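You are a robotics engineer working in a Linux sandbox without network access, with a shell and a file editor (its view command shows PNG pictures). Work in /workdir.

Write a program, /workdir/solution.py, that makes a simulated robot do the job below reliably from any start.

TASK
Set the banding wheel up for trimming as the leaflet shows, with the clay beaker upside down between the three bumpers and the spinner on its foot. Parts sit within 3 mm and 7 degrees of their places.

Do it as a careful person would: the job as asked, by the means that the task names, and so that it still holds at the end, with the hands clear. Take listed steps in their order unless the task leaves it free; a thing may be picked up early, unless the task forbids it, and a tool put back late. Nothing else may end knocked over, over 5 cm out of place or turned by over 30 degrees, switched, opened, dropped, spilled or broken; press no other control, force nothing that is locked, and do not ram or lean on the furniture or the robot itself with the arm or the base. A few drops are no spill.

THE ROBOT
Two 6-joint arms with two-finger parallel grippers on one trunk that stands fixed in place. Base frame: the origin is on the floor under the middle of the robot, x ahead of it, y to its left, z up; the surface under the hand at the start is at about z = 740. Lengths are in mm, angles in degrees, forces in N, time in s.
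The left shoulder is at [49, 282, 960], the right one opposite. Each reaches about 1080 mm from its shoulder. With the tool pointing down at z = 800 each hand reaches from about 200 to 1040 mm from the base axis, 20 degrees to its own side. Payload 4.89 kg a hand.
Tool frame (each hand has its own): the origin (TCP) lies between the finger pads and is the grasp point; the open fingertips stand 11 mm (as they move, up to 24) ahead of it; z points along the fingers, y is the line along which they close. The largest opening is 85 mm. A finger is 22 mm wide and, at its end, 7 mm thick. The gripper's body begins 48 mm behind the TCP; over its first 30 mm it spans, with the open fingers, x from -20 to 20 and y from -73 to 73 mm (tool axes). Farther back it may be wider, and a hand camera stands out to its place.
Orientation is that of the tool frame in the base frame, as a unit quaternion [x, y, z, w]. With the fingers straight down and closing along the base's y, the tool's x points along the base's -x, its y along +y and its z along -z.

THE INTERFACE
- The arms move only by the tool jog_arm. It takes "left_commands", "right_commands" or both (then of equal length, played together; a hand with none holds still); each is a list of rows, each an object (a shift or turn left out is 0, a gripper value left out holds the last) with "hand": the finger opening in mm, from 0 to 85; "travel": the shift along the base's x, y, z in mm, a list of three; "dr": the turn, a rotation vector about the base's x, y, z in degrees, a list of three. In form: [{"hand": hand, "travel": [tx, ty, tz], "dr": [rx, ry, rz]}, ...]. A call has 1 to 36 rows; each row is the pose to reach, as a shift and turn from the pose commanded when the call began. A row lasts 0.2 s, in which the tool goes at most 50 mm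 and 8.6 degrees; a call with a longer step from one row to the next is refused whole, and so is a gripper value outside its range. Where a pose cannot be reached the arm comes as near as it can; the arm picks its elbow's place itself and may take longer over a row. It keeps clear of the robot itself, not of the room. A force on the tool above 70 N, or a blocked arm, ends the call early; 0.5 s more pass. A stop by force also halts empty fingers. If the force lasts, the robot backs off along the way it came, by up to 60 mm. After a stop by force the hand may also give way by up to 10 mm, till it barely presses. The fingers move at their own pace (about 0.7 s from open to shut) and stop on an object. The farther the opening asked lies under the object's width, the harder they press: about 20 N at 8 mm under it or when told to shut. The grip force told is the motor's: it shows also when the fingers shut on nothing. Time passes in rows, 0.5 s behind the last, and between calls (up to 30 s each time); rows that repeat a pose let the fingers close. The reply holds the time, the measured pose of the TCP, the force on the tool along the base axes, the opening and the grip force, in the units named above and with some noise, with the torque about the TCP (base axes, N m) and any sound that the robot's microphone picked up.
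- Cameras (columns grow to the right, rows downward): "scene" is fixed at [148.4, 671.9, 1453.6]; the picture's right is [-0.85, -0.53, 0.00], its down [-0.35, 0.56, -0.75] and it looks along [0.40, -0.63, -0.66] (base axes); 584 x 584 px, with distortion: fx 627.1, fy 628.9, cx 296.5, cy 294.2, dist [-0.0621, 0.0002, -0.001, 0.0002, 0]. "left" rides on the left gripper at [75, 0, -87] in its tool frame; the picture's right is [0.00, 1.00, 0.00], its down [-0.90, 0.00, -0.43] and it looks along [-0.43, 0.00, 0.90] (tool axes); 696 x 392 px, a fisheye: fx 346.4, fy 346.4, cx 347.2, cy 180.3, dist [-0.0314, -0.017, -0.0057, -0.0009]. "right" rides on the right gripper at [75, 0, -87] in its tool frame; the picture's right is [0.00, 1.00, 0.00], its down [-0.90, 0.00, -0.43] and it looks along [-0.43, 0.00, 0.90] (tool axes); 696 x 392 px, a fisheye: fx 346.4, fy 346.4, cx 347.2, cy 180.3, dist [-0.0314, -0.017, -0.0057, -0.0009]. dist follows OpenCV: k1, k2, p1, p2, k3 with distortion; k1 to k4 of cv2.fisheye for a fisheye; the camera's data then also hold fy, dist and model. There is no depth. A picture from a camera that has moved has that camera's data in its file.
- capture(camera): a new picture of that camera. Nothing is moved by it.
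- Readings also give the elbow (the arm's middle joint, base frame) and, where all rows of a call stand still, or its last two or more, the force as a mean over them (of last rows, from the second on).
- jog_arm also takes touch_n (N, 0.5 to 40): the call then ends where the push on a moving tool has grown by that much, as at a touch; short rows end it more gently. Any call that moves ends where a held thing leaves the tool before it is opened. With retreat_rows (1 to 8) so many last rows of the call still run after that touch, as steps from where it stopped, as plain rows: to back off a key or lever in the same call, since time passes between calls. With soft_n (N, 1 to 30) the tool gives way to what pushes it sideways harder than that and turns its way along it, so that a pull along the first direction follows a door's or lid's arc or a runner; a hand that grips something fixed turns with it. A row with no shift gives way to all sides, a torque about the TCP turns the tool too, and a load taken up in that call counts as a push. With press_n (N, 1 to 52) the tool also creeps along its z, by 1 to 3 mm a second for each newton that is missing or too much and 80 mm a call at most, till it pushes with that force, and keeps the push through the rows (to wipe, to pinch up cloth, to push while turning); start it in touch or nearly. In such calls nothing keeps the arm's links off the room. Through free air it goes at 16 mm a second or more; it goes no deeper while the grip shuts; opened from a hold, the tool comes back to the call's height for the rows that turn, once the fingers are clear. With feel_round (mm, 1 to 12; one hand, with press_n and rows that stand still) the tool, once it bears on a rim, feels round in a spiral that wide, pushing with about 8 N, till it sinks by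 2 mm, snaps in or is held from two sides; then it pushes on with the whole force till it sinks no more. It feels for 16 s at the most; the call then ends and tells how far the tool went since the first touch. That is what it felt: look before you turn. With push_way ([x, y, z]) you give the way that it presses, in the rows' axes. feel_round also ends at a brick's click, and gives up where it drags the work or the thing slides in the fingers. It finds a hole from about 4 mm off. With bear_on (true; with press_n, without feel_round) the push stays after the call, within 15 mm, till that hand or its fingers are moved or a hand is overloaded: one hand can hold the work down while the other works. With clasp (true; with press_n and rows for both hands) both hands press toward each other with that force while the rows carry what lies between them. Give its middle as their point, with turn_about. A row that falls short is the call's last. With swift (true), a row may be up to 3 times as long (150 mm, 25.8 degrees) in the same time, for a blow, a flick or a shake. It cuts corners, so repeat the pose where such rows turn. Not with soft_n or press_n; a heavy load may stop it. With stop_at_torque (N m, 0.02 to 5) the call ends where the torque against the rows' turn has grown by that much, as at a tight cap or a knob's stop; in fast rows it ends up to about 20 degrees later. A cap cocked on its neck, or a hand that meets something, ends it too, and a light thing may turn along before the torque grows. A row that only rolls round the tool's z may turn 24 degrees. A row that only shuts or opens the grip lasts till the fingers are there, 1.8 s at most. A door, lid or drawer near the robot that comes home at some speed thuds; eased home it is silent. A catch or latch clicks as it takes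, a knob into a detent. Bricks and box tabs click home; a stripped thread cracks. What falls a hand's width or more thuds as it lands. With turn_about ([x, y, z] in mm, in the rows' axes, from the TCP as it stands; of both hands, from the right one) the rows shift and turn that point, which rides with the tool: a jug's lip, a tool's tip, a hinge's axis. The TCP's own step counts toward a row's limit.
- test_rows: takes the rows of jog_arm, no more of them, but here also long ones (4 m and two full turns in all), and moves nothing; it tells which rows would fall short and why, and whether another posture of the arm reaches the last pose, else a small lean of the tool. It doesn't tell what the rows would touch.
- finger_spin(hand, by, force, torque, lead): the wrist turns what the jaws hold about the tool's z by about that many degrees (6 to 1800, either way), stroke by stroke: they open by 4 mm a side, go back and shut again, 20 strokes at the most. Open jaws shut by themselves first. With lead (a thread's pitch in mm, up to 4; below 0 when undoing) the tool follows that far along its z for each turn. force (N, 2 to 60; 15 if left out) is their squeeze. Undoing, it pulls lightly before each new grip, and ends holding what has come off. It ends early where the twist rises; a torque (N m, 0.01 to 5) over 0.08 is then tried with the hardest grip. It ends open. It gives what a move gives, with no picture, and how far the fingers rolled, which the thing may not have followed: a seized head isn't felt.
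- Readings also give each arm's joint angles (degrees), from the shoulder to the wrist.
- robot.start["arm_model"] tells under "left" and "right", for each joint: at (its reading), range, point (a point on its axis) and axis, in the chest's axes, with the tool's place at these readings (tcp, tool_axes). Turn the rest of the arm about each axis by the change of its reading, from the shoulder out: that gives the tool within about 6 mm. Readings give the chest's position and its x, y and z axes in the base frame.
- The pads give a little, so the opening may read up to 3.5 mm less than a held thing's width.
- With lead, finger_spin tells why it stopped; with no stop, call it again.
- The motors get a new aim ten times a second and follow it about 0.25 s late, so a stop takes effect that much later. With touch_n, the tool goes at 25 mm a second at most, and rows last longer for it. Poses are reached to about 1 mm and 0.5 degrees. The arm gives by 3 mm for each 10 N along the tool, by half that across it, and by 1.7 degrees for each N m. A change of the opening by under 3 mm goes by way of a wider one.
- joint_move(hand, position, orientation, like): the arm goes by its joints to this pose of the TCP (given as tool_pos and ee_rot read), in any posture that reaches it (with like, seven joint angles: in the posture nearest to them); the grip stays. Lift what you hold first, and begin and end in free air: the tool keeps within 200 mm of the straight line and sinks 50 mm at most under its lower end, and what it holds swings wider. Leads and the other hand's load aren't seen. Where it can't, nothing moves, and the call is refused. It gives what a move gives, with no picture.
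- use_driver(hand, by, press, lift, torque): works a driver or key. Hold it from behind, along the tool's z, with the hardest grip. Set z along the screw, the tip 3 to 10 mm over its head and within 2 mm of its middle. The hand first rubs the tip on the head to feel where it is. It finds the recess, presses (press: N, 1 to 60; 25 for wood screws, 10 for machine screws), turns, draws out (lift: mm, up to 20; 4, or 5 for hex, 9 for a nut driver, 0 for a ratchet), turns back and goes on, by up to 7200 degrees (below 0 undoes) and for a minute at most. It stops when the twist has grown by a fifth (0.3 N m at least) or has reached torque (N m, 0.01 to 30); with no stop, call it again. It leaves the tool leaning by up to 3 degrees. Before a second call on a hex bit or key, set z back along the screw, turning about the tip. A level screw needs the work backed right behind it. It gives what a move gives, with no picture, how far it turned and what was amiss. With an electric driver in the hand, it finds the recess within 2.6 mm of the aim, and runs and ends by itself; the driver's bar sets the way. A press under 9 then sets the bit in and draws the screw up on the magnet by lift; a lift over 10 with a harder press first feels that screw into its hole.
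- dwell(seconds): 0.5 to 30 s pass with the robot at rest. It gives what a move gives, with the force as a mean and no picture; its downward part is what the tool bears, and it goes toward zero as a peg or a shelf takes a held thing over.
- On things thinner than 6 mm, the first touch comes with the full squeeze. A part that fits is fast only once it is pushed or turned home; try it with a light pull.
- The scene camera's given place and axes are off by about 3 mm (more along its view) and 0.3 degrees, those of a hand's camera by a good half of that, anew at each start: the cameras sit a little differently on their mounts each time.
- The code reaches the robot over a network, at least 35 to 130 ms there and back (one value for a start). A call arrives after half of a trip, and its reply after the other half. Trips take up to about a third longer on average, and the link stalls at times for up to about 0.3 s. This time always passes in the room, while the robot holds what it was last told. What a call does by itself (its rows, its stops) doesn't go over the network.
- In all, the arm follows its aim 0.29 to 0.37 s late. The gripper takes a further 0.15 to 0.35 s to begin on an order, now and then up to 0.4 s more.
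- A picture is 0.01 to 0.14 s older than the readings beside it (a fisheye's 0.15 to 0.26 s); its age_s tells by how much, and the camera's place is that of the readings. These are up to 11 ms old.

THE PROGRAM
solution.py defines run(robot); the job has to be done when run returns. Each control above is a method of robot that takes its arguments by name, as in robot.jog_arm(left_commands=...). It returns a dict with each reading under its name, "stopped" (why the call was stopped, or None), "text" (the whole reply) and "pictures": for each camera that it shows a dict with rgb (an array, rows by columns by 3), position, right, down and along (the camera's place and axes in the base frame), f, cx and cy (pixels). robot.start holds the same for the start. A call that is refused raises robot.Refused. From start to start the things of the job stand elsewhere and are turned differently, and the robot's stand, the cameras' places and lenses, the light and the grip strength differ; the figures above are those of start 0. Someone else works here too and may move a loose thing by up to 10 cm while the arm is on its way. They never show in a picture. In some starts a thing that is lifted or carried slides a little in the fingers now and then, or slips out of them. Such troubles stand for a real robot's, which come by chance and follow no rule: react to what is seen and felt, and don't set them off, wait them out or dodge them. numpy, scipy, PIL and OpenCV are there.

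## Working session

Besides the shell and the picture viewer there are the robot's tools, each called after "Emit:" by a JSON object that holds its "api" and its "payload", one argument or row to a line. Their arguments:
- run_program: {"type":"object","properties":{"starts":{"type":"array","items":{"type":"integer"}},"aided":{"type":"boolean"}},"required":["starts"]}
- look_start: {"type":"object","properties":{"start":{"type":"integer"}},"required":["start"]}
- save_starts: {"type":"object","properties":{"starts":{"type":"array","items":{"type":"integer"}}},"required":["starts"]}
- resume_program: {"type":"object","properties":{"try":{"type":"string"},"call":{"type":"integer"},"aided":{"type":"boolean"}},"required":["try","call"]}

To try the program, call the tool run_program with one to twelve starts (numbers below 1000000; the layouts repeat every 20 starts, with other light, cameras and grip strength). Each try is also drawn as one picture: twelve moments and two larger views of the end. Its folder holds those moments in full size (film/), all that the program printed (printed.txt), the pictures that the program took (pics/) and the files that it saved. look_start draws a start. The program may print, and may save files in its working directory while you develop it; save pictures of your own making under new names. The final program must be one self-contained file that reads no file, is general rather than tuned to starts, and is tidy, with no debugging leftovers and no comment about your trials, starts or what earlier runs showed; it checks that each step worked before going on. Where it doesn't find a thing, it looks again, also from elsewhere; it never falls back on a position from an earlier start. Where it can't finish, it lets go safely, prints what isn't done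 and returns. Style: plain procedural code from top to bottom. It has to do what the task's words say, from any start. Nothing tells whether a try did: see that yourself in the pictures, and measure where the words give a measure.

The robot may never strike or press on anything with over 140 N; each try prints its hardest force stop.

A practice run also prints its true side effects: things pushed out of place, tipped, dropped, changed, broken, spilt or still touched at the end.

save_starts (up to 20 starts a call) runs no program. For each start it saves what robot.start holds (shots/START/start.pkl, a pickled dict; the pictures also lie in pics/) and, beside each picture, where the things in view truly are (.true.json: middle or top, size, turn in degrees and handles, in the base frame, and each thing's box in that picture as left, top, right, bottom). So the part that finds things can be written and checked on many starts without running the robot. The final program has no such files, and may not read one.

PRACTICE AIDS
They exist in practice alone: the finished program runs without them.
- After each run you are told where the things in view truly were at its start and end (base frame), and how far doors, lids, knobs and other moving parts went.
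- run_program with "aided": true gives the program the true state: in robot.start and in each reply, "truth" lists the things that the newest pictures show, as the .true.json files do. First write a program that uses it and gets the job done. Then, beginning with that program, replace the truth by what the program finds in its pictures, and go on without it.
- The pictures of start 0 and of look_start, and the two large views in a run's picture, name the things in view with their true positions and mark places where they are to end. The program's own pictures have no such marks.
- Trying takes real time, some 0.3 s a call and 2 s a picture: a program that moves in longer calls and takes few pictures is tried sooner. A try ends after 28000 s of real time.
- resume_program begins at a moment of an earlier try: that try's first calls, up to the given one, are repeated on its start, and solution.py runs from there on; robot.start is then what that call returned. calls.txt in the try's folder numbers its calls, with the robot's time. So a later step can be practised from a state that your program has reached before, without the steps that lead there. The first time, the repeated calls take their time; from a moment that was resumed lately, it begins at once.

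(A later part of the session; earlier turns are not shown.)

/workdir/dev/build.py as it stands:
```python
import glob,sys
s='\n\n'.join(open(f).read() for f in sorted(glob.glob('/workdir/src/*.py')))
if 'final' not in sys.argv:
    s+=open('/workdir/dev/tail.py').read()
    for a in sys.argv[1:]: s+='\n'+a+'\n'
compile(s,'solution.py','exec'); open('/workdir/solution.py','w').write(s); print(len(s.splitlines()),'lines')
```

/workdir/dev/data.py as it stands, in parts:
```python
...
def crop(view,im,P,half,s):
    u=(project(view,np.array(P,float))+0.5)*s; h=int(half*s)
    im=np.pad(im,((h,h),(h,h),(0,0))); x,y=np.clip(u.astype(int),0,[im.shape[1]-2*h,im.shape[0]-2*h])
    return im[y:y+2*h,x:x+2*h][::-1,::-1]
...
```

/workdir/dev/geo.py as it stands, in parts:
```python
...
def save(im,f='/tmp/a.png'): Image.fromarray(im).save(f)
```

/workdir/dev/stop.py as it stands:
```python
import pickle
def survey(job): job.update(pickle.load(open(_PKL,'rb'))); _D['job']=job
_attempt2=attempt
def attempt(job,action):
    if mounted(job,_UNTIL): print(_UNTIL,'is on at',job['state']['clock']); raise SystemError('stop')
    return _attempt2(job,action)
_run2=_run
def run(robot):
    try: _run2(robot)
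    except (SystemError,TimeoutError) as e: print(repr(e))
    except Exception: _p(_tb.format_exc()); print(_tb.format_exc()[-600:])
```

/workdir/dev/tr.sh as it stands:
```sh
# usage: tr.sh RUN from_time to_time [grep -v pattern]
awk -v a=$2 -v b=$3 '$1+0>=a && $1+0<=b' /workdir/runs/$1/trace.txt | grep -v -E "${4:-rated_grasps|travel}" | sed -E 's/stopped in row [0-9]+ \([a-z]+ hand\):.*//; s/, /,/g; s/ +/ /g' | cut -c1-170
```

```bash
cd /workdir; bash dev/tr.sh $(ls runs | tail -1) 350 800 "travel|rated" | head -50; python3 dev/build.py "_LIMIT=600; _UNTIL='pan'; _PKL='/workdir/dev/job241.pkl'" "exec(open('/workdir/dev/stop.py').read())"
```

```text
 351.7 review 
 359.0 confirm: #1 True pan@[430.4,-101.7,788.3] t0 s0.34 ERR[0.4,-0.7,-3.7] T4
 359.0 confirm: #1 True bearing@[429.9,-100.3,796.0] t0 s0.30 ERR[-0.1,1.7,0.0] T0
 359.0 confirm: #1 False head@[430.4,-101.7,818.0] t0 s0.00 ERR[8.4,-69.7,8.0] T6 dyaw-16.0
 359.0 search head@[420.6,-42.2,854.7] t0 s0.00 ERR[-1.4,-10.2,44.7] T6 dyaw-0.8
 370.1 spot: #4 True head@[421.9,-32.4,807.6] t6 s0.67 ERR[-0.1,-0.4,-2.4] T6 dyaw0.2
 370.1 inspect head@[421.9,-32.4,807.6] t6 s0.67 ERR[-0.1,-0.4,-2.4] T6 dyaw0.2
 408.3 spot: #6 True head@[421.7,-32.3,808.4] t6 s0.77 ERR[-0.3,-0.3,-1.6] T6 dyaw0.3
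 408.3 inspect: True head@[421.7,-32.3,808.4] t6 s0.77 ERR[-0.3,-0.3,-1.6] T6 dyaw0.3
 408.3 search: True head@[421.7,-32.3,808.4] t6 s0.77 ERR[-0.3,-0.3,-1.6] T6 dyaw0.3
 408.3 relocate ======== head cpu 51
 408.3 pick head@[421.7,-32.3,808.4] t6 s0.77 ERR[-0.3,-0.3,-1.6] T6 dyaw0.3
 417.1 confirm: #7 True head@[421.4,-32.4,810.0] t6 s0.86 ERR[-0.6,-0.4,0.0] T6 dyaw0.3
 419.6 move: touch=6 -> False at [411.7,-35.5,838.5] foot F[0.0,-0.1,0.2] gap 60.2 
 419.6 confirm: #8 True head@[421.6,-32.2,810.1] t6 s0.89 ERR[-0.4,-0.2,0.1] T6 dyaw0.2
 419.6 align: [0.01,0.42,0.48] aim [411.76,-37.22,819.09]
 423.7 track: #9 head@[422.5,-32.4,833.8] t6 s0.85 ERR[-0.5,-0.4,-0.2] T6 dyaw0.2 in hand [-11.67,-0.06,44.24] axis [-0.1,0.1] gap 53.6
 423.7 pick: head@[422.5,-32.4,833.8] t6 s0.85 ERR[-0.5,-0.4,-0.2] T6 dyaw0.2
 423.7 set_down 
 430.7 track: #10 head@[400.7,139.7,780.3] t0 s0.84 ERR[-0.3,-0.3,0.3] T1 dyaw0.3 in hand [-11.73,-0.07,44.24] axis [0.0,0.1] gap 53.6
 434.9 move: touch=2.5 -> True at [394.3,129.9,784.4] foot [400.15,140.31,740.21] F[-0.3,0.6,-3.1] gap 53.6 
 434.9 let_go 
 439.3 confirm: #11 True head@[399.8,140.0,756.0] t0 s0.85 ERR[-0.2,-0.0,0.0] T0 dyaw0.4
 439.3 review 
 452.3 confirm: #13 True pan@[430.2,-103.0,788.3] t0 s0.76 ERR[0.2,0.0,0.3] T0
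 452.3 confirm: #13 True bearing@[429.5,-101.2,796.0] t0 s0.67 ERR[-0.5,0.8,0.0] T0
 452.3 fit_part ======== head cpu 52
 452.3 pick head@[399.8,140.0,756.0] t0 s0.85 ERR[-0.2,-0.0,0.0] T0 dyaw0.4
 458.4 confirm: #14 True head@[400.4,140.4,756.0] t0 s0.97 ERR[0.4,0.4,0.0] T0 dyaw0.5
 460.9 move: touch=6 -> False at [411.7,140.3,780.3] foot F[0.0,-0.2,-0.2] gap 60.3 
 460.9 confirm: #15 True head@[400.0,140.2,756.0] t0 s0.97 ERR[-0.0,0.2,0.0] T0 dyaw0.5
 460.9 align: [-0.12,0.17,0.13] aim [411.5,140.35,760.43]
 465.0 track: #16 head@[400.6,140.5,779.4] t0 s0.97 ERR[0.6,0.5,0.4] T0 dyaw0.4 in hand [11.5,0.25,40.45] axis [0.1,-0.5] gap 53.5
 465.0 pick: head@[400.6,140.5,779.4] t0 s0.97 ERR[0.6,0.5,0.4] T0 dyaw0.4
 465.0 insert 
 468.6 track: #17 head@[430.4,-102.0,855.4] t0 s0.95 ERR[0.4,-0.0,0.4] T0 dyaw0.1 in hand [11.5,0.25,40.47] axis [0.1,-0.4] gap 53.5
 470.5 move: touch=8 -> False at [438.4,-111.8,866.4] foot [430.21,-103.45,825.98] F[-0.7,0.3,-4.1] gap 53.5 
 470.5 align: [-0.03,0.47,0.02] aim [430.18,-102.97,826.0]
 472.0 move: touch=4 -> True at [438.5,-110.9,860.5] foot [430.27,-102.44,820.11] F[0.3,1.8,-4.6] gap 53.5 
 474.9 move: touch=10 -> True at [438.8,-111.1,842.7] foot [430.51,-102.59,802.34] F[-0.3,0.9,-3.3] gap 53.5 
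 474.9 let_go 
 479.5 confirm: #18 True head@[429.9,-102.1,818.0] t0 s0.98 ERR[-0.1,-0.1,0.0] T0 dyaw-0.1
1827 lines
```

Emit:
{"api": "resume_program", "payload": {
  "try": "038_start241",
  "call": 91,
  "aided": true
}}

```text
start 241: the program ran to its end; ended at 304 s after 58 calls; force stops 0; side effects: none; picture: runs/040_start241/film.png
truly, at the start (base frame, mm): wheel stand middle [374.0, 17.0, 781.0], turned -104.0 degrees; splash pan middle [439.0, 240.0, 768.0], turned 177.0 degrees; thrust bearing middle [690.0, -349.0, 746.0], turned -167.0 degrees; banding wheel head middle [433.0, -173.0, 756.0], turned 9.0 degrees; wheel bat middle [565.0, -405.0, 763.0], turned -88.0 degrees; bat pin middle [690.0, -130.0, 758.0], turned -90.0 degrees; centring post middle [786.0, -244.0, 761.0], turned -111.0 degrees; rubber bumper middle [646.0, 80.0, 748.0], turned 15.0 degrees; bat pin middle [592.0, -101.0, 752.0], turned -38.0 degrees; centring post middle [530.0, 75.0, 761.0], turned -92.0 degrees; rubber bumper middle [640.0, 307.0, 748.0], turned -121.0 degrees; bat pin middle [690.0, -200.0, 758.0], turned -90.0 degrees; centring post middle [481.0, 24.0, 761.0], turned -131.0 degrees; rubber bumper middle [682.0, 418.0, 748.0], turned -88.0 degrees; clay beaker middle [435.0, 431.0, 773.0], turned -62.0 degrees; trimming spinner middle [623.0, 369.0, 747.0], turned -140.0 degrees
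truly, at the end (base frame, mm): wheel stand middle [400.0, 78.0, 781.0], turned -104.0 degrees; splash pan middle [400.0, 78.0, 788.0], turned 174.0 degrees; thrust bearing middle [690.0, -349.0, 746.0], turned -167.0 degrees; banding wheel head middle [433.0, -173.0, 756.0], turned 9.0 degrees; wheel bat middle [565.0, -405.0, 763.0], turned -88.0 degrees; bat pin middle [690.0, -130.0, 758.0], turned -90.0 degrees; centring post middle [786.0, -244.0, 761.0], turned -111.0 degrees; rubber bumper middle [646.0, 80.0, 748.0], turned 15.0 degrees; bat pin middle [592.0, -101.0, 752.0], turned -38.0 degrees; centring post middle [530.0, 75.0, 761.0], turned -92.0 degrees; rubber bumper middle [640.0, 307.0, 748.0], turned -121.0 degrees; bat pin middle [690.0, -200.0, 758.0], turned -90.0 degrees; centring post middle [539.0, -20.0, 762.0], turned -131.0 degrees; rubber bumper middle [682.0, 418.0, 748.0], turned -88.0 degrees; clay beaker middle [435.0, 431.0, 773.0], turned -62.0 degrees; trimming spinner middle [623.0, 369.0, 747.0], turned -140.0 degrees
pan is on at 304.3
SystemError('stop')
```

```bash
cd /workdir; bash dev/tr.sh $(ls runs | tail -1) 160 800 "travel|rated" | head -50; cp final_v7.py solution.py
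```

```text
 169.5 review 
 176.2 confirm: #1 False stand@[399.6,78.0,781.6] t0 s0.76 ERR[-0.4,-0.0,0.6] T0
 176.2 confirm: #1 False pan@[399.6,78.0,788.3] t0 s0.00 ERR[65.6,-48.0,-22.7] T30
 176.2 search pan@[392.1,101.1,868.4] t0 s0.00 ERR[58.1,-24.9,57.4] T30
 187.1 spot: #4 True pan@[334.5,126.0,808.9] t29 s0.67 ERR[0.5,0.0,-2.1] T30
 187.1 inspect pan@[334.5,126.0,808.9] t29 s0.67 ERR[0.5,0.0,-2.1] T30
 225.2 spot: #6 True pan@[334.5,126.0,808.5] t29 s0.61 ERR[0.5,0.0,-2.5] T30
 225.2 inspect: True pan@[334.5,126.0,808.5] t29 s0.61 ERR[0.5,0.0,-2.5] T30
 225.2 search: True pan@[334.5,126.0,808.5] t29 s0.61 ERR[0.5,0.0,-2.5] T30
 225.2 relocate ======== pan cpu 36
 225.2 pick pan@[334.5,126.0,808.5] t29 s0.61 ERR[0.5,0.0,-2.5] T30
 233.6 confirm: #7 True pan@[334.8,125.8,810.0] t29 s0.76 ERR[0.8,-0.2,-1.0] T30
 238.9 move: touch=6 -> False at [342.6,120.8,816.3] foot F[0.5,0.4,0.1] gap 62.4 
 238.9 confirm: #8 True pan@[334.6,125.8,810.8] t30 s0.83 ERR[0.6,-0.2,-0.2] T30
 240.3 align: [-0.41,0.09,-0.71] aim [341.99,121.04,798.09]
 244.2 track: #9 pan@[333.7,127.1,833.5] t30 s0.87 ERR[0.7,0.1,-0.5] T30 in hand [-5.03,-0.02,32.49] axis [28.9,-0.1] gap 42.8
 244.2 pick: pan@[333.7,127.1,833.5] t30 s0.87 ERR[0.7,0.1,-0.5] T30
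 244.2 set_down 
 253.7 track: #10 pan@[498.3,279.5,793.8] t0 s0.74 ERR[0.3,-0.5,-0.2] T0 in hand [-4.96,-0.05,32.53] axis [29.1,-0.2] gap 42.8
 257.8 move: touch=2.5 -> True at [513.0,279.9,771.2] foot [500.71,279.59,740.68] F[-0.6,0.4,-2.0] gap 42.8 
 257.8 let_go 
 262.1 confirm: #11 True pan@[500.4,279.5,768.3] t0 s0.60 ERR[-0.6,-0.5,0.3] T0
 262.1 review 
 270.3 confirm: #13 True stand@[399.8,78.3,781.6] t0 s0.68 ERR[-0.2,0.3,0.6] T0
 270.3 fit_part ======== pan cpu 39
 270.3 pick pan@[500.4,279.5,768.3] t0 s0.60 ERR[-0.6,-0.5,0.3] T0
 276.8 confirm: #14 True pan@[500.8,279.7,768.3] t0 s0.75 ERR[-0.2,-0.3,0.3] T0
 280.7 move: touch=6 -> False at [500.4,279.5,774.8] foot F[-0.6,-0.8,-0.5] gap 62.6 
 280.7 confirm: #15 True pan@[501.0,280.0,768.3] t0 s0.63 ERR[-0.0,0.0,0.3] T0
 282.1 align: [0.01,-0.05,0.43] aim [500.97,280.01,753.23]
 286.1 track: #16 pan@[500.7,279.4,791.6] t0 s0.61 ERR[-0.3,0.4,-0.4] T0 in hand [-0.01,0.06,32.81] axis [0.4,-0.2] gap 42.6
 286.1 pick: pan@[500.7,279.4,791.6] t0 s0.61 ERR[-0.3,0.4,-0.4] T0
 286.1 insert 
 289.6 track: #17 pan@[399.2,78.6,868.2] t1 s0.87 ERR[0.2,-0.4,0.2] T0 in hand [-0.17,0.06,32.71] axis [0.7,-0.2] gap 42.6
 291.4 move: touch=8 -> False at [400.3,77.7,858.4] foot [400.19,77.88,825.69] F[-0.2,-0.1,-1.0] gap 42.6 
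 292.7 align: [-0.33,0.17,-0.69] aim [399.76,78.25,826.0]
 300.2 move: touch=4 -> True at [400.6,78.1,792.8] foot [400.49,78.28,760.09] F[-0.1,0.4,-2.0] gap 42.6 
 300.2 let_go 
 304.3 confirm: #18 True pan@[399.7,78.6,788.3] t0 s0.91 ERR[-0.3,0.6,0.3] T0
```

```bash
cd /workdir; python3 dev/build.py final; cp solution.py final_v8.py; rm -rf src_v8; cp -r src src_v8; awk 'length>120' solution.py; python3 -m pyflakes solution.py 2>&1 | head; grep -n -E "open\(|pickle|truth|_D\b" solution.py; diff final_v7.py final_v8.py | grep -v '^---' | cut -c1-125 | sed -n '75,200p'
```

```text
1751 lines
python3.13: No module named pyflakes
>             found += find_askew(views, name, area & disc(others[0][1][:3, 3], 170), others)
1219a1281,1282
>     # A bulky part that is lost may lie on the wheel, where it hides others and stands in the hand's way.
>     obscured = any(part["name"] in BULKY and part["score"] == 0 for part in loose(job))
1227c1290
<         if not unseen:
>         if obscured or not unseen:
1229c1292
<     for part in unseen:
>     for part in [] if obscured else unseen:
1239c1302,1303
<                 if confirm(job, seated, views, 4) and in_seat(job, seated):
>                 needed = SURE if part["name"] in BULKY else LIKELY
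>                 if confirm(job, seated, views, 4) and in_seat(job, seated) and seated["score"] > needed:
1272,1273c1336,1346
<         return [pose @ with_corner_at(distance * heading(yaw) + rise * UP, yaw + angle + flip, 0, width)
<                 for yaw in yaws for flip in (0, 180)]
>         # Under the windows of a head that lies askew there may be the pan's rim.
>         rise += 4 * (name == "head" and tilt > 2)
>         options = [pose @ with_corner_at(distance * heading(yaw) + rise * UP, yaw + angle + flip, 0, width)
>                    for yaw in yaws for flip in (0, 180)]
>         if name == "pan" and tilt > 15:
>             options.append(with_corner_at(apply(pose, rise * UP), footward, 0, width))
>         if name in HOLES and tilt > 28:
>             # A plate that stands steeply can also be pinched at the top of its rim.
>             plate = pose_at(apply(pose, (HEIGHT[name] - PLATE / 2) * UP), (tilt - 90) * tilt_axis(pose))
>             options += [plate @ tool_at(RADIUS[name] * UP, footward + flip) for flip in (-90, 90)]
>         return options
1298,1299c1371,1374
<     opening = GRIP[part["name"]][1]
<     rated = []
>     opening, rated = GRIP[part["name"]][1], []
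>     if part["name"] == "head" and 2 < tilt_of(part["pose"]) < 15:
>         # It may press the pan's rim down, and itself keeps the fingers off that.
>         parts = [other for other in parts if other["name"] != "pan"]
1358c1433,1435
<     way = part["pose"][:3, 2] if name in BULKY else UP
>     way = -grasp[:3, 2] if name in BULKY else UP
>     pinch = name in BULKY and abs(grasp[:3, 1] @ part["pose"][:3, 2]) > 0.7
>     width = PLATE if pinch else width
1378c1455
<     if name != "bat":
>     if name != "bat" and not pinch:
1380c1457,1458
<     job["hold"] = {"hand": hand, "part": part, "pose": held, "gap": gap_of(job, hand), "origin": part["pose"]}
>     job["hold"] = {"hand": hand, "part": part, "pose": held, "gap": gap_of(job, hand), "origin": part["pose"],
>                    "pinch": pinch}
1382c1460
<     move(job, hand, [shifted(tool_of(job, hand), 24 * way)], step=8, rest=0)
>     move(job, hand, [shifted(tool_of(job, hand), 24 * UP)], step=8, rest=0)
1430c1508
<     """Open the fingers and draw them straight up."""
>     """Open the fingers and draw them straight up, or back off the rim of a pinched plate."""
1436,1437c1514,1516
<     move(job, hand, [shifted(tool, 20 * UP)], step=7, rest=0)
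<     move(job, hand, [shifted(tool, 55 * UP)], opening=GRIP[part["name"]][1])
>     way = -tool[:3, 2] if hold["pinch"] else UP
>     move(job, hand, [shifted(tool, 20 * way)], step=7, rest=0)
>     move(job, hand, [shifted(tool, 55 * way)], opening=GRIP[part["name"]][1])
1469c1548,1549
<     for righting in (tilt, min(tilt, 30), 0) if hold["part"]["name"] in SQUAT and tilt < 75 else (tilt, 0):
>     rightings = (tilt, min(tilt, 30), 0) if hold["part"]["name"] in SQUAT and tilt < 75 else (tilt, 0)
>     for righting in (60,) if hold["pinch"] else rightings:
1488c1568
<     if not (is_upright(part) and confirm(job, part, [look(job, hand)], 5)):
>     if not (tilt_of(seat) < 10 and confirm(job, part, [look(job, hand)], 5)):
1608a1689,1692
>         elif lost[0]["name"] in BULKY and stage(lost[0]) > stage(built[-1]):
>             job["reviewed"] = False
>             if room_from_wheel(job, lost[0]) < 0:
>                 relocate(job, lost[0])
```

Emit:
{"api": "run_program", "payload": {
  "starts": [260,262,264,265,267,270,271,272,273,275,276,277]
}}

```text
start 260: the program ran to its end; ended at 650 s after 382 calls; force stops 0; side effects: none; picture: runs/041_start260/film.png
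truly, at the start (base frame, mm): wheel stand middle [563.0, -33.0, 781.0], turned -97.0 degrees; splash pan middle [358.0, 119.0, 768.0], turned -179.0 degrees; thrust bearing middle [689.0, -409.0, 746.0], turned -60.0 degrees; banding wheel head middle [343.0, -128.0, 756.0], turned 168.0 degrees; wheel bat middle [476.0, -400.0, 763.0], turned -73.0 degrees; bat pin middle [690.0, -180.0, 758.0], turned -90.0 degrees; centring post middle [784.0, -266.0, 761.0], turned 36.0 degrees; rubber bumper middle [729.0, -16.0, 748.0], turned -137.0 degrees; bat pin middle [704.0, -65.0, 752.0], turned 172.0 degrees; centring post middle [821.0, -316.0, 761.0], turned 159.0 degrees; rubber bumper middle [743.0, 319.0, 748.0], turned 149.0 degrees; bat pin middle [690.0, -250.0, 758.0], turned -90.0 degrees; centring post middle [739.0, -129.0, 761.0], turned -66.0 degrees; rubber bumper middle [624.0, 326.0, 748.0], turned -88.0 degrees; clay beaker middle [558.0, 367.0, 773.0], turned -77.0 degrees; trimming spinner middle [568.0, 267.0, 747.0], turned -132.0 degrees
truly, at the end (base frame, mm): splash pan middle [563.0, -33.0, 788.0], turned -179.0 degrees; banding wheel head middle [563.0, -33.0, 818.0], turned -179.0 degrees; wheel bat middle [563.0, -34.0, 839.0], turned -59.0 degrees; bat pin middle [617.0, -1.0, 837.0], turned -73.0 degrees; centring post middle [526.0, -57.0, 856.0], turned 71.0 degrees; rubber bumper middle [563.0, 9.0, 866.0], turned -61.0 degrees; bat pin middle [508.0, -3.0, 837.0], turned -112.0 degrees; centring post middle [601.0, -55.0, 856.0], turned 175.0 degrees; rubber bumper middle [526.0, -57.0, 866.0], turned 119.0 degrees; bat pin middle [564.0, -97.0, 837.0], turned -75.0 degrees; centring post middle [563.0, 9.0, 856.0], turned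 -125.0 degrees; rubber bumper middle [601.0, -55.0, 866.0], turned -117.0 degrees; clay beaker middle [563.0, -34.0, 877.0], turned -122.0 degrees; trimming spinner middle [562.0, -33.0, 913.0], turned -160.0 degrees; bat rest middle [477.0, -400.0, 749.0], turned -73.0 degrees
The wheel is set up.

start 262: the program ran to its end; ended at 658 s after 393 calls; force stops 0; side effects: none; picture: runs/041_start262/film.png
truly, at the start (base frame, mm): wheel stand middle [420.0, 11.0, 781.0], turned -90.0 degrees; splash pan middle [527.0, 218.0, 768.0], turned -88.0 degrees; thrust bearing middle [711.0, -215.0, 746.0], turned 60.0 degrees; banding wheel head middle [433.0, -174.0, 756.0], turned -18.0 degrees; wheel bat middle [559.0, -413.0, 763.0], turned -107.0 degrees; bat pin middle [635.0, 32.0, 752.0], turned 25.0 degrees; centring post middle [770.0, -295.0, 761.0], turned -118.0 degrees; rubber bumper middle [679.0, 72.0, 748.0], turned -20.0 degrees; bat pin middle [589.0, -56.0, 746.0], turned -159.0 degrees; centring post middle [667.0, 144.0, 761.0], turned 165.0 degrees; rubber bumper middle [751.0, 253.0, 748.0], turned -94.0 degrees; bat pin middle [619.0, -178.0, 758.0], turned -73.0 degrees; centring post middle [770.0, -134.0, 761.0], turned -1.0 degrees; rubber bumper middle [761.0, 428.0, 748.0], turned -84.0 degrees; clay beaker middle [475.0, 405.0, 773.0], turned -99.0 degrees; trimming spinner middle [667.0, 333.0, 747.0], turned -93.0 degrees
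truly, at the end (base frame, mm): splash pan middle [420.0, 10.0, 788.0], turned -103.0 degrees; banding wheel head middle [420.0, 11.0, 818.0], turned 2.0 degrees; wheel bat middle [421.0, 10.0, 839.0], turned 2.0 degrees; bat pin middle [476.0, -19.0, 837.0], turned 23.0 degrees; centring post middle [458.0, 33.0, 856.0], turned -86.0 degrees; rubber bumper middle [458.0, 33.0, 866.0], turned -33.0 degrees; bat pin middle [367.0, -23.0, 837.0], turned -142.0 degrees; centring post middle [383.0, 30.0, 856.0], turned 151.0 degrees; rubber bumper middle [423.0, -33.0, 866.0], turned -138.0 degrees; bat pin middle [419.0, 73.0, 837.0], turned -42.0 degrees; centring post middle [423.0, -33.0, 856.0], turned -14.0 degrees; rubber bumper middle [383.0, 30.0, 866.0], turned -127.0 degrees; clay beaker middle [421.0, 11.0, 877.0], turned -142.0 degrees; trimming spinner middle [422.0, 11.0, 913.0], turned -122.0 degrees; bat rest middle [559.0, -413.0, 749.0], turned -107.0 degrees
The wheel is set up.

start 264: the program ran to its end; ended at 751 s after 415 calls; force stops 0; side effects: none; picture: runs/041_start264/film.png
truly, at the start (base frame, mm): wheel stand middle [690.0, -48.0, 781.0], turned -43.0 degrees; splash pan middle [633.0, 180.0, 768.0], turned -96.0 degrees; thrust bearing middle [823.0, -386.0, 746.0], turned -85.0 degrees; banding wheel head middle [579.0, -238.0, 756.0], turned -89.0 degrees; wheel bat middle [625.0, -483.0, 763.0], turned -75.0 degrees; bat pin middle [827.0, -132.0, 758.0], turned -90.0 degrees; centring post middle [827.0, 86.0, 761.0], turned 111.0 degrees; rubber bumper middle [847.0, 8.0, 748.0], turned -90.0 degrees; bat pin middle [827.0, -167.0, 758.0], turned -90.0 degrees; centring post middle [845.0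, -30.0, 761.0], turned -74.0 degrees; rubber bumper middle [905.0, 320.0, 748.0], turned -15.0 degrees; bat pin middle [827.0, -202.0, 758.0], turned -90.0 degrees; centring post middle [716.0, -172.0, 761.0], turned -125.0 degrees; rubber bumper middle [850.0, 380.0, 748.0], turned -107.0 degrees; clay beaker middle [578.0, 365.0, 773.0], turned -102.0 degrees; trimming spinner middle [689.0, 359.0, 747.0], turned -62.0 degrees
truly, at the end (base frame, mm): wheel stand middle [690.0, -48.0, 781.0], turned -43.0 degrees; splash pan middle [690.0, -49.0, 788.0], turned -95.0 degrees; banding wheel head middle [690.0, -48.0, 818.0], turned -75.0 degrees; wheel bat middle [690.0, -48.0, 839.0], turned -75.0 degrees; bat pin middle [673.0, -109.0, 837.0], turned 1.0 degrees; centring post middle [702.0, -6.0, 856.0], turned 98.0 degrees; rubber bumper middle [647.0, -59.0, 866.0], turned 0.0 degrees; bat pin middle [751.0, -32.0, 837.0], turned -150.0 degrees; centring post middle [648.0, -59.0, 856.0], turned -120.0 degrees; rubber bumper middle [702.0, -6.0, 866.0], turned -45.0 degrees; bat pin middle [646.0, -3.0, 837.0], turned -61.0 degrees; centring post middle [720.0, -79.0, 856.0], turned 145.0 degrees; rubber bumper middle [720.0, -79.0, 866.0], turned -137.0 degrees; clay beaker middle [689.0, -48.0, 877.0], turned -162.0 degrees; trimming spinner middle [689.0, -48.0, 913.0], turned -92.0 degrees; bat rest middle [625.0, -483.0, 749.0], turned -75.0 degrees
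Setback: the pan slipped out of the fingers
Setback: the head slipped out of the fingers
The wheel is set up.

start 265: the program ran to its end; ended at 712 s after 384 calls; force stops 0; side effects: none; picture: runs/041_start265/film.png
truly, at the start (base frame, mm): wheel stand middle [750.0, 0.0, 781.0], turned 87.0 degrees; splash pan middle [389.0, 160.0, 768.0], turned -164.0 degrees; thrust bearing middle [674.0, -193.0, 746.0], turned 175.0 degrees; banding wheel head middle [468.0, -237.0, 756.0], turned 101.0 degrees; wheel bat middle [529.0, -467.0, 763.0], turned -85.0 degrees; bat pin middle [745.0, -157.0, 758.0], turned -90.0 degrees; centring post middle [537.0, -65.0, 761.0], turned 60.0 degrees; rubber bumper middle [701.0, 126.0, 748.0], turned -118.0 degrees; bat pin middle [745.0, -192.0, 758.0], turned -90.0 degrees; centring post middle [796.0, -364.0, 747.0], turned 173.0 degrees; rubber bumper middle [688.0, 291.0, 748.0], turned 113.0 degrees; bat pin middle [746.0, -227.0, 758.0], turned -90.0 degrees; centring post middle [634.0, 72.0, 761.0], turned 155.0 degrees; rubber bumper middle [741.0, 328.0, 748.0], turned -89.0 degrees; clay beaker middle [537.0, 366.0, 773.0], turned -80.0 degrees; trimming spinner middle [620.0, 342.0, 747.0], turned -58.0 degrees
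truly, at the end (base frame, mm): wheel stand middle [750.0, 0.0, 781.0], turned 87.0 degrees; splash pan middle [750.0, 0.0, 788.0], turned -164.0 degrees; banding wheel head middle [750.0, 0.0, 818.0], turned 104.0 degrees; wheel bat middle [749.0, 0.0, 839.0], turned -16.0 degrees; bat pin middle [794.0, -45.0, 837.0], turned -150.0 degrees; centring post middle [719.0, 31.0, 856.0], turned 59.0 degrees; rubber bumper middle [719.0, 31.0, 866.0], turned -58.0 degrees; bat pin middle [689.0, -16.0, 837.0], turned -151.0 degrees; centring post middle [738.0, -42.0, 856.0], turned -137.0 degrees; rubber bumper middle [737.0, -42.0, 866.0], turned 82.0 degrees; bat pin middle [767.0, 60.0, 837.0], turned -60.0 degrees; rubber bumper middle [791.0, 11.0, 866.0], turned -105.0 degrees; clay beaker middle [749.0, 0.0, 877.0], turned -145.0 degrees; trimming spinner middle [749.0, 0.0, 913.0], turned -73.0 degrees; bat rest middle [529.0, -467.0, 749.0], turned -85.0 degrees
Setback: the head is not where it was
The wheel is set up.

start 267: the program ran to its end; ended at 771 s after 444 calls; force stops 0; side effects: none; picture: runs/041_start267/film.png
truly, at the start (base frame, mm): wheel stand middle [594.0, -52.0, 781.0], turned -4.0 degrees; splash pan middle [605.0, 171.0, 768.0], turned 99.0 degrees; thrust bearing middle [805.0, -157.0, 756.0], turned 145.0 degrees; banding wheel head middle [583.0, -253.0, 756.0], turned 0.0 degrees; wheel bat middle [571.0, -478.0, 763.0], turned -88.0 degrees; bat pin middle [740.0, -180.0, 758.0], turned -90.0 degrees; centring post middle [792.0, -78.0, 761.0], turned -24.0 degrees; rubber bumper middle [762.0, 135.0, 748.0], turned 3.0 degrees; bat pin middle [709.0, -43.0, 752.0], turned -14.0 degrees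; centring post middle [784.0, 31.0, 761.0], turned 95.0 degrees; rubber bumper middle [819.0, 347.0, 748.0], turned -63.0 degrees; bat pin middle [740.0, -250.0, 758.0], turned -90.0 degrees; centring post middle [847.0, -297.0, 761.0], turned 58.0 degrees; rubber bumper middle [730.0, 384.0, 748.0], turned -117.0 degrees; clay beaker middle [542.0, 348.0, 773.0], turned -79.0 degrees; trimming spinner middle [657.0, 337.0, 747.0], turned -179.0 degrees
truly, at the end (base frame, mm): splash pan middle [593.0, -52.0, 788.0], turned 84.0 degrees; banding wheel head middle [594.0, -51.0, 818.0], turned 1.0 degrees; wheel bat middle [593.0, -52.0, 839.0], turned 1.0 degrees; bat pin middle [593.0, 11.0, 837.0], turned -74.0 degrees; centring post middle [594.0, -95.0, 856.0], turned -23.0 degrees; rubber bumper middle [630.0, -29.0, 866.0], turned -11.0 degrees; bat pin middle [540.0, -84.0, 837.0], turned -13.0 degrees; centring post middle [555.0, -31.0, 856.0], turned 97.0 degrees; rubber bumper middle [594.0, -96.0, 866.0], turned -92.0 degrees; bat pin middle [649.0, -82.0, 837.0], turned -72.0 degrees; centring post middle [630.0, -29.0, 856.0], turned 89.0 degrees; rubber bumper middle [555.0, -31.0, 866.0], turned -162.0 degrees; clay beaker middle [593.0, -53.0, 877.0], turned -108.0 degrees; trimming spinner middle [592.0, -52.0, 913.0], turned 152.0 degrees; bat rest middle [570.0, -478.0, 749.0], turned -88.0 degrees
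Setback: the head is not where it was
The wheel is set up.

start 270: the program ran to its end; ended at 649 s after 376 calls; force stops 0; side effects: none; picture: runs/041_start270/film.png
truly, at the start (base frame, mm): wheel stand middle [502.0, -49.0, 781.0], turned 169.0 degrees; splash pan middle [571.0, 148.0, 768.0], turned -88.0 degrees; thrust bearing middle [728.0, -93.0, 746.0], turned 141.0 degrees; banding wheel head middle [371.0, -272.0, 756.0], turned 98.0 degrees; wheel bat middle [599.0, -533.0, 763.0], turned -97.0 degrees; bat pin middle [669.0, -213.0, 758.0], turned -84.0 degrees; centring post middle [736.0, 98.0, 761.0], turned 172.0 degrees; rubber bumper middle [647.0, -40.0, 748.0], turned -43.0 degrees; bat pin middle [702.0, -46.0, 752.0], turned 123.0 degrees; centring post middle [827.0, -277.0, 761.0], turned -176.0 degrees; rubber bumper middle [713.0, 170.0, 748.0], turned -69.0 degrees; bat pin middle [676.0, -282.0, 758.0], turned -84.0 degrees; centring post middle [609.0, -260.0, 761.0], turned 60.0 degrees; rubber bumper middle [661.0, 319.0, 748.0], turned -51.0 degrees; clay beaker middle [522.0, 315.0, 773.0], turned -84.0 degrees; trimming spinner middle [595.0, 320.0, 747.0], turned -93.0 degrees
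truly, at the end (base frame, mm): splash pan middle [502.0, -49.0, 788.0], turned -103.0 degrees; banding wheel head middle [502.0, -49.0, 818.0], turned 121.0 degrees; wheel bat middle [502.0, -49.0, 839.0], turned 1.0 degrees; bat pin middle [448.0, -82.0, 837.0], turned -53.0 degrees; centring post middle [503.0, -92.0, 856.0], turned 174.0 degrees; rubber bumper middle [463.0, -28.0, 866.0], turned -176.0 degrees; bat pin middle [501.0, 14.0, 837.0], turned 139.0 degrees; centring post middle [539.0, -26.0, 856.0], turned 156.0 degrees; rubber bumper middle [539.0, -26.0, 866.0], turned -82.0 degrees; bat pin middle [557.0, -79.0, 837.0], turned -67.0 degrees; centring post middle [464.0, -28.0, 856.0], turned 92.0 degrees; rubber bumper middle [504.0, -92.0, 866.0], turned -95.0 degrees; clay beaker middle [502.0, -49.0, 877.0], turned -113.0 degrees; trimming spinner middle [502.0, -49.0, 913.0], turned -154.0 degrees; bat rest middle [599.0, -534.0, 749.0], turned -97.0 degrees
Setback: the spinner is not where it was
The wheel is set up.

start 271: the program ran to its end; ended at 644 s after 375 calls; force stops 0; side effects: none; picture: runs/041_start271/film.png
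truly, at the start (base frame, mm): wheel stand middle [620.0, -41.0, 781.0], turned -95.0 degrees; splash pan middle [469.0, 178.0, 768.0], turned -16.0 degrees; thrust bearing middle [761.0, -400.0, 746.0], turned 102.0 degrees; banding wheel head middle [594.0, -224.0, 756.0], turned 90.0 degrees; wheel bat middle [542.0, -470.0, 763.0], turned -95.0 degrees; bat pin middle [749.0, -190.0, 758.0], turned -86.0 degrees; centring post middle [685.0, -374.0, 761.0], turned 3.0 degrees; rubber bumper middle [716.0, 66.0, 748.0], turned -19.0 degrees; bat pin middle [764.0, -44.0, 752.0], turned -150.0 degrees; centring post middle [755.0, 120.0, 761.0], turned 31.0 degrees; rubber bumper middle [824.0, 338.0, 748.0], turned -60.0 degrees; bat pin middle [753.0, -259.0, 758.0], turned -86.0 degrees; centring post middle [715.0, 19.0, 761.0], turned -20.0 degrees; rubber bumper middle [746.0, 347.0, 748.0], turned 121.0 degrees; clay beaker middle [544.0, 367.0, 773.0], turned -90.0 degrees; trimming spinner middle [691.0, 332.0, 747.0], turned -87.0 degrees
truly, at the end (base frame, mm): splash pan middle [619.0, -41.0, 788.0], turned -31.0 degrees; banding wheel head middle [620.0, -41.0, 818.0], turned 120.0 degrees; wheel bat middle [619.0, -40.0, 839.0], turned 0.0 degrees; bat pin middle [619.0, 22.0, 837.0], turned -70.0 degrees; centring post middle [581.0, -19.0, 856.0], turned 49.0 degrees; rubber bumper middle [620.0, -83.0, 866.0], turned 73.0 degrees; bat pin middle [674.0, -72.0, 837.0], turned -116.0 degrees; rubber bumper middle [657.0, -18.0, 866.0], turned -98.0 degrees; bat pin middle [565.0, -73.0, 837.0], turned -56.0 degrees; centring post middle [619.0, -83.0, 856.0], turned 41.0 degrees; rubber bumper middle [581.0, -19.0, 866.0], turned 91.0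 degrees; clay beaker middle [619.0, -40.0, 877.0], turned -134.0 degrees; trimming spinner middle [619.0, -40.0, 913.0], turned -116.0 degrees; bat rest middle [542.0, -470.0, 749.0], turned -95.0 degrees
The wheel is set up.

start 272: the program ran to its end; ended at 644 s after 396 calls; force stops 0; side effects: none; picture: runs/041_start272/film.png
truly, at the start (base frame, mm): wheel stand middle [507.0, -130.0, 781.0], turned 22.0 degrees; splash pan middle [512.0, 99.0, 768.0], turned -96.0 degrees; thrust bearing middle [826.0, -478.0, 746.0], turned -143.0 degrees; banding wheel head middle [577.0, -354.0, 756.0], turned -104.0 degrees; wheel bat middle [669.0, -565.0, 763.0], turned -113.0 degrees; bat pin middle [714.0, -175.0, 752.0], turned -152.0 degrees; centring post middle [799.0, -270.0, 761.0], turned 93.0 degrees; rubber bumper middle [759.0, -99.0, 748.0], turned -33.0 degrees; bat pin middle [706.0, -286.0, 758.0], turned -88.0 degrees; centring post middle [747.0, -30.0, 761.0], turned -1.0 degrees; rubber bumper middle [791.0, 244.0, 748.0], turned -74.0 degrees; bat pin middle [707.0, -321.0, 758.0], turned -88.0 degrees; centring post middle [644.0, -99.0, 761.0], turned 156.0 degrees; rubber bumper middle [665.0, 230.0, 748.0], turned -86.0 degrees; clay beaker middle [562.0, 294.0, 773.0], turned -76.0 degrees; trimming spinner middle [734.0, 157.0, 747.0], turned -123.0 degrees
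truly, at the end (base frame, mm): splash pan middle [506.0, -131.0, 788.0], turned -126.0 degrees; banding wheel head middle [507.0, -131.0, 818.0], turned -75.0 degrees; wheel bat middle [506.0, -131.0, 839.0], turned -75.0 degrees; bat pin middle [568.0, -114.0, 837.0], turned -151.0 degrees; centring post middle [517.0, -89.0, 856.0], turned 109.0 degrees; rubber bumper middle [537.0, -161.0, 866.0], turned -32.0 degrees; bat pin middle [491.0, -192.0, 837.0], turned -148.0 degrees; centring post middle [465.0, -142.0, 856.0], turned -2.0 degrees; rubber bumper middle [517.0, -88.0, 866.0], turned -103.0 degrees; bat pin middle [462.0, -86.0, 837.0], turned -58.0 degrees; centring post middle [537.0, -161.0, 856.0], turned 155.0 degrees; rubber bumper middle [464.0, -143.0, 866.0], turned -131.0 degrees; clay beaker middle [506.0, -130.0, 877.0], turned -122.0 degrees; trimming spinner middle [506.0, -131.0, 913.0], turned -152.0 degrees; bat rest middle [669.0, -565.0, 749.0], turned -113.0 degrees
The wheel is set up.

start 273: the program ran to its end; ended at 776 s after 466 calls; force stops 0; side effects: none; picture: runs/041_start273/film.png
truly, at the start (base frame, mm): wheel stand middle [649.0, -40.0, 781.0], turned -89.0 degrees; splash pan middle [630.0, 145.0, 768.0], turned -90.0 degrees; thrust bearing middle [836.0, -354.0, 746.0], turned -5.0 degrees; banding wheel head middle [610.0, -315.0, 756.0], turned -87.0 degrees; wheel bat middle [535.0, -528.0, 763.0], turned -78.0 degrees; bat pin middle [655.0, -147.0, 752.0], turned 49.0 degrees; centring post middle [545.0, -123.0, 761.0], turned 52.0 degrees; rubber bumper middle [772.0, 29.0, 748.0], turned -89.0 degrees; bat pin middle [740.0, -265.0, 758.0], turned -90.0 degrees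; centring post middle [601.0, -186.0, 761.0], turned 152.0 degrees; rubber bumper middle [763.0, 176.0, 748.0], turned -100.0 degrees; bat pin middle [740.0, -300.0, 758.0], turned -90.0 degrees; centring post middle [436.0, -313.0, 761.0], turned -29.0 degrees; rubber bumper middle [795.0, 253.0, 748.0], turned -101.0 degrees; clay beaker middle [546.0, 329.0, 773.0], turned -90.0 degrees; trimming spinner middle [634.0, 291.0, 747.0], turned -32.0 degrees
truly, at the end (base frame, mm): splash pan middle [648.0, -40.0, 788.0], turned -105.0 degrees; banding wheel head middle [649.0, -40.0, 818.0], turned -74.0 degrees; wheel bat middle [648.0, -41.0, 839.0], turned -74.0 degrees; bat pin middle [633.0, -102.0, 837.0], turned 49.0 degrees; centring post middle [679.0, -72.0, 856.0], turned 24.0 degrees; rubber bumper middle [679.0, -72.0, 866.0], turned -118.0 degrees; bat pin middle [603.0, 3.0, 837.0], turned -134.0 degrees; centring post middle [607.0, -53.0, 856.0], turned 121.0 degrees; rubber bumper middle [606.0, -53.0, 866.0], turned -114.0 degrees; bat pin middle [709.0, -23.0, 837.0], turned -75.0 degrees; centring post middle [659.0, 1.0, 856.0], turned 2.0 degrees; rubber bumper middle [659.0, 1.0, 866.0], turned -131.0 degrees; clay beaker middle [648.0, -41.0, 877.0], turned -135.0 degrees; trimming spinner middle [648.0, -41.0, 913.0], turned -61.0 degrees; bat rest middle [535.0, -529.0, 749.0], turned -78.0 degrees
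Setback: the bearing is not where it was
The wheel is set up.

start 275: the program ran to its end; ended at 983 s after 453 calls; force stops 0; side effects: none; picture: runs/041_start275/film.png
truly, at the start (base frame, mm): wheel stand middle [601.0, -18.0, 781.0], turned -126.0 degrees; splash pan middle [627.0, 200.0, 768.0], turned -87.0 degrees; thrust bearing middle [659.0, -299.0, 746.0], turned 31.0 degrees; banding wheel head middle [528.0, -253.0, 756.0], turned 172.0 degrees; wheel bat middle [614.0, -474.0, 763.0], turned -127.0 degrees; bat pin middle [744.0, -170.0, 758.0], turned -86.0 degrees; centring post middle [640.0, -215.0, 761.0], turned -106.0 degrees; rubber bumper middle [729.0, -23.0, 748.0], turned -155.0 degrees; bat pin middle [757.0, -114.0, 746.0], turned 5.0 degrees; centring post middle [767.0, 112.0, 761.0], turned 133.0 degrees; rubber bumper middle [905.0, 290.0, 748.0], turned -61.0 degrees; bat pin middle [748.0, -240.0, 758.0], turned -86.0 degrees; centring post middle [639.0, -152.0, 761.0], turned -99.0 degrees; rubber bumper middle [714.0, 405.0, 748.0], turned -39.0 degrees; clay beaker middle [545.0, 386.0, 773.0], turned -117.0 degrees; trimming spinner middle [779.0, 260.0, 747.0], turned -126.0 degrees
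truly, at the end (base frame, mm): splash pan middle [600.0, -18.0, 788.0], turned -87.0 degrees; banding wheel head middle [601.0, -18.0, 818.0], turned 180.0 degrees; wheel bat middle [600.0, -19.0, 839.0], turned -60.0 degrees; bat pin middle [600.0, -81.0, 837.0], turned -86.0 degrees; centring post middle [562.0, -40.0, 856.0], turned -76.0 degrees; rubber bumper middle [562.0, -40.0, 866.0], turned -6.0 degrees; bat pin middle [655.0, 13.0, 837.0], turned 89.0 degrees; centring post middle [637.0, -40.0, 856.0], turned 118.0 degrees; rubber bumper middle [637.0, -40.0, 866.0], turned -91.0 degrees; bat pin middle [546.0, 14.0, 837.0], turned -55.0 degrees; centring post middle [600.0, 25.0, 856.0], turned -174.0 degrees; rubber bumper middle [600.0, 25.0, 866.0], turned -84.0 degrees; clay beaker middle [600.0, -18.0, 877.0], turned -161.0 degrees; trimming spinner middle [599.0, -18.0, 913.0], turned -156.0 degrees; bat rest middle [614.0, -474.0, 749.0], turned -128.0 degrees
Setback: there is no room to grip the bearing
Setback: the bearing is not where it was
The wheel is set up.

start 276: the program ran to its end; ended at 600 s after 358 calls; force stops 0; side effects: none; picture: runs/041_start276/film.png
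truly, at the start (base frame, mm): wheel stand middle [633.0, 55.0, 781.0], turned -90.0 degrees; splash pan middle [498.0, 280.0, 768.0], turned 81.0 degrees; thrust bearing middle [795.0, -277.0, 746.0], turned -159.0 degrees; banding wheel head middle [596.0, -142.0, 756.0], turned -68.0 degrees; wheel bat middle [598.0, -357.0, 763.0], turned -72.0 degrees; bat pin middle [794.0, 60.0, 752.0], turned 124.0 degrees; centring post middle [747.0, -289.0, 761.0], turned 165.0 degrees; rubber bumper middle [665.0, 236.0, 748.0], turned -70.0 degrees; bat pin middle [740.0, -115.0, 758.0], turned -90.0 degrees; centring post middle [753.0, -366.0, 761.0], turned -6.0 degrees; rubber bumper middle [782.0, 450.0, 748.0], turned -23.0 degrees; bat pin middle [740.0, -150.0, 758.0], turned -90.0 degrees; centring post middle [927.0, -230.0, 761.0], turned -174.0 degrees; rubber bumper middle [625.0, 446.0, 748.0], turned -64.0 degrees; clay beaker middle [522.0, 455.0, 773.0], turned 40.0 degrees; trimming spinner middle [654.0, 394.0, 747.0], turned -84.0 degrees
truly, at the end (base frame, mm): wheel stand middle [633.0, 55.0, 781.0], turned -90.0 degrees; splash pan middle [632.0, 55.0, 788.0], turned 65.0 degrees; banding wheel head middle [633.0, 55.0, 818.0], turned -60.0 degrees; wheel bat middle [633.0, 54.0, 839.0], turned -60.0 degrees; bat pin middle [687.0, 87.0, 837.0], turned 109.0 degrees; centring post middle [596.0, 32.0, 856.0], turned -91.0 degrees; rubber bumper middle [633.0, 98.0, 866.0], turned -85.0 degrees; bat pin middle [578.0, 86.0, 837.0], turned -136.0 degrees; centring post middle [671.0, 33.0, 856.0], turned 24.0 degrees; rubber bumper middle [671.0, 33.0, 866.0], turned -53.0 degrees; bat pin middle [633.0, -8.0, 837.0], turned -74.0 degrees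; centring post middle [633.0, 98.0, 856.0], turned 157.0 degrees; rubber bumper middle [596.0, 33.0, 866.0], turned -79.0 degrees; clay beaker middle [633.0, 54.0, 877.0], turned -5.0 degrees; trimming spinner middle [633.0, 54.0, 913.0], turned -113.0 degrees; bat rest middle [598.0, -357.0, 749.0], turned -72.0 degrees
The wheel is set up.

start 277: the program ran to its end; ended at 683 s after 395 calls; force stops 0; side effects: none; picture: runs/041_start277/film.png
truly, at the start (base frame, mm): wheel stand middle [511.0, 32.0, 781.0], turned -133.0 degrees; splash pan middle [552.0, 257.0, 768.0], turned 0.0 degrees; thrust bearing middle [735.0, -35.0, 746.0], turned 12.0 degrees; banding wheel head middle [425.0, -171.0, 756.0], turned -3.0 degrees; wheel bat middle [626.0, -395.0, 763.0], turned -103.0 degrees; bat pin middle [715.0, -101.0, 758.0], turned -95.0 degrees; centring post middle [758.0, -350.0, 761.0], turned 81.0 degrees; rubber bumper middle [765.0, 217.0, 748.0], turned 124.0 degrees; bat pin middle [712.0, -136.0, 758.0], turned -95.0 degrees; centring post middle [638.0, -10.0, 761.0], turned 135.0 degrees; rubber bumper middle [785.0, 332.0, 748.0], turned -72.0 degrees; bat pin middle [709.0, -171.0, 758.0], turned -95.0 degrees; centring post middle [673.0, -37.0, 761.0], turned -22.0 degrees; rubber bumper middle [698.0, 401.0, 748.0], turned 105.0 degrees; clay beaker middle [511.0, 421.0, 773.0], turned -159.0 degrees; trimming spinner middle [593.0, 414.0, 747.0], turned -88.0 degrees
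truly, at the end (base frame, mm): wheel stand middle [511.0, 32.0, 781.0], turned -133.0 degrees; splash pan middle [511.0, 33.0, 788.0], turned -30.0 degrees; banding wheel head middle [511.0, 32.0, 818.0], turned 0.0 degrees; wheel bat middle [511.0, 31.0, 839.0], turned 0.0 degrees; bat pin middle [566.0, 0.0, 837.0], turned -124.0 degrees; centring post middle [473.0, 53.0, 856.0], turned 110.0 degrees; rubber bumper middle [510.0, -13.0, 866.0], turned 93.0 degrees; bat pin middle [457.0, 0.0, 837.0], turned -138.0 degrees; centring post middle [510.0, -12.0, 856.0], turned 0.0 degrees; rubber bumper middle [473.0, 53.0, 866.0], turned -103.0 degrees; bat pin middle [511.0, 95.0, 837.0], turned -66.0 degrees; centring post middle [548.0, 52.0, 856.0], turned -22.0 degrees; rubber bumper middle [549.0, 52.0, 866.0], turned 59.0 degrees; clay beaker middle [511.0, 32.0, 877.0], turned 157.0 degrees; trimming spinner middle [511.0, 30.0, 913.0], turned -133.0 degrees; bat rest middle [626.0, -395.0, 749.0], turned -103.0 degrees
The wheel is set up.
```

```bash
cd /workdir; cmp solution.py final_v8.py && cmp solution.py runs/041_start260/solution.py && echo same; python3 - <<'E'
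from PIL import Image, ImageDraw
import glob,os
R=sorted(glob.glob('runs/041_start*'))
W=Image.new('RGB',(4*340,3*300))
for k,r in enumerate(R):
    fs=sorted((f for f in glob.glob(r+'/pics/*.png') if 'scene' not in f),key=lambda f:int(os.path.basename(f).split('_')[0]))
    im=Image.open(fs[-1]).convert('RGB').crop((178,10,518,310)); ImageDraw.Draw(im).text((4,4),r[-3:],fill=(255,0,255))
    W.paste(im,(k%4*340,k//4*300))
W.save('/tmp/a.png')
W=Image.new('RGB',(1280,800))
for k,s in enumerate((265,271)): W.paste(Image.open(f'runs/041_start{s}/film.png').crop((0,600,1280,1000)),(0,400*k))
W.save('/tmp/b.png')
E
```

```text
same
```

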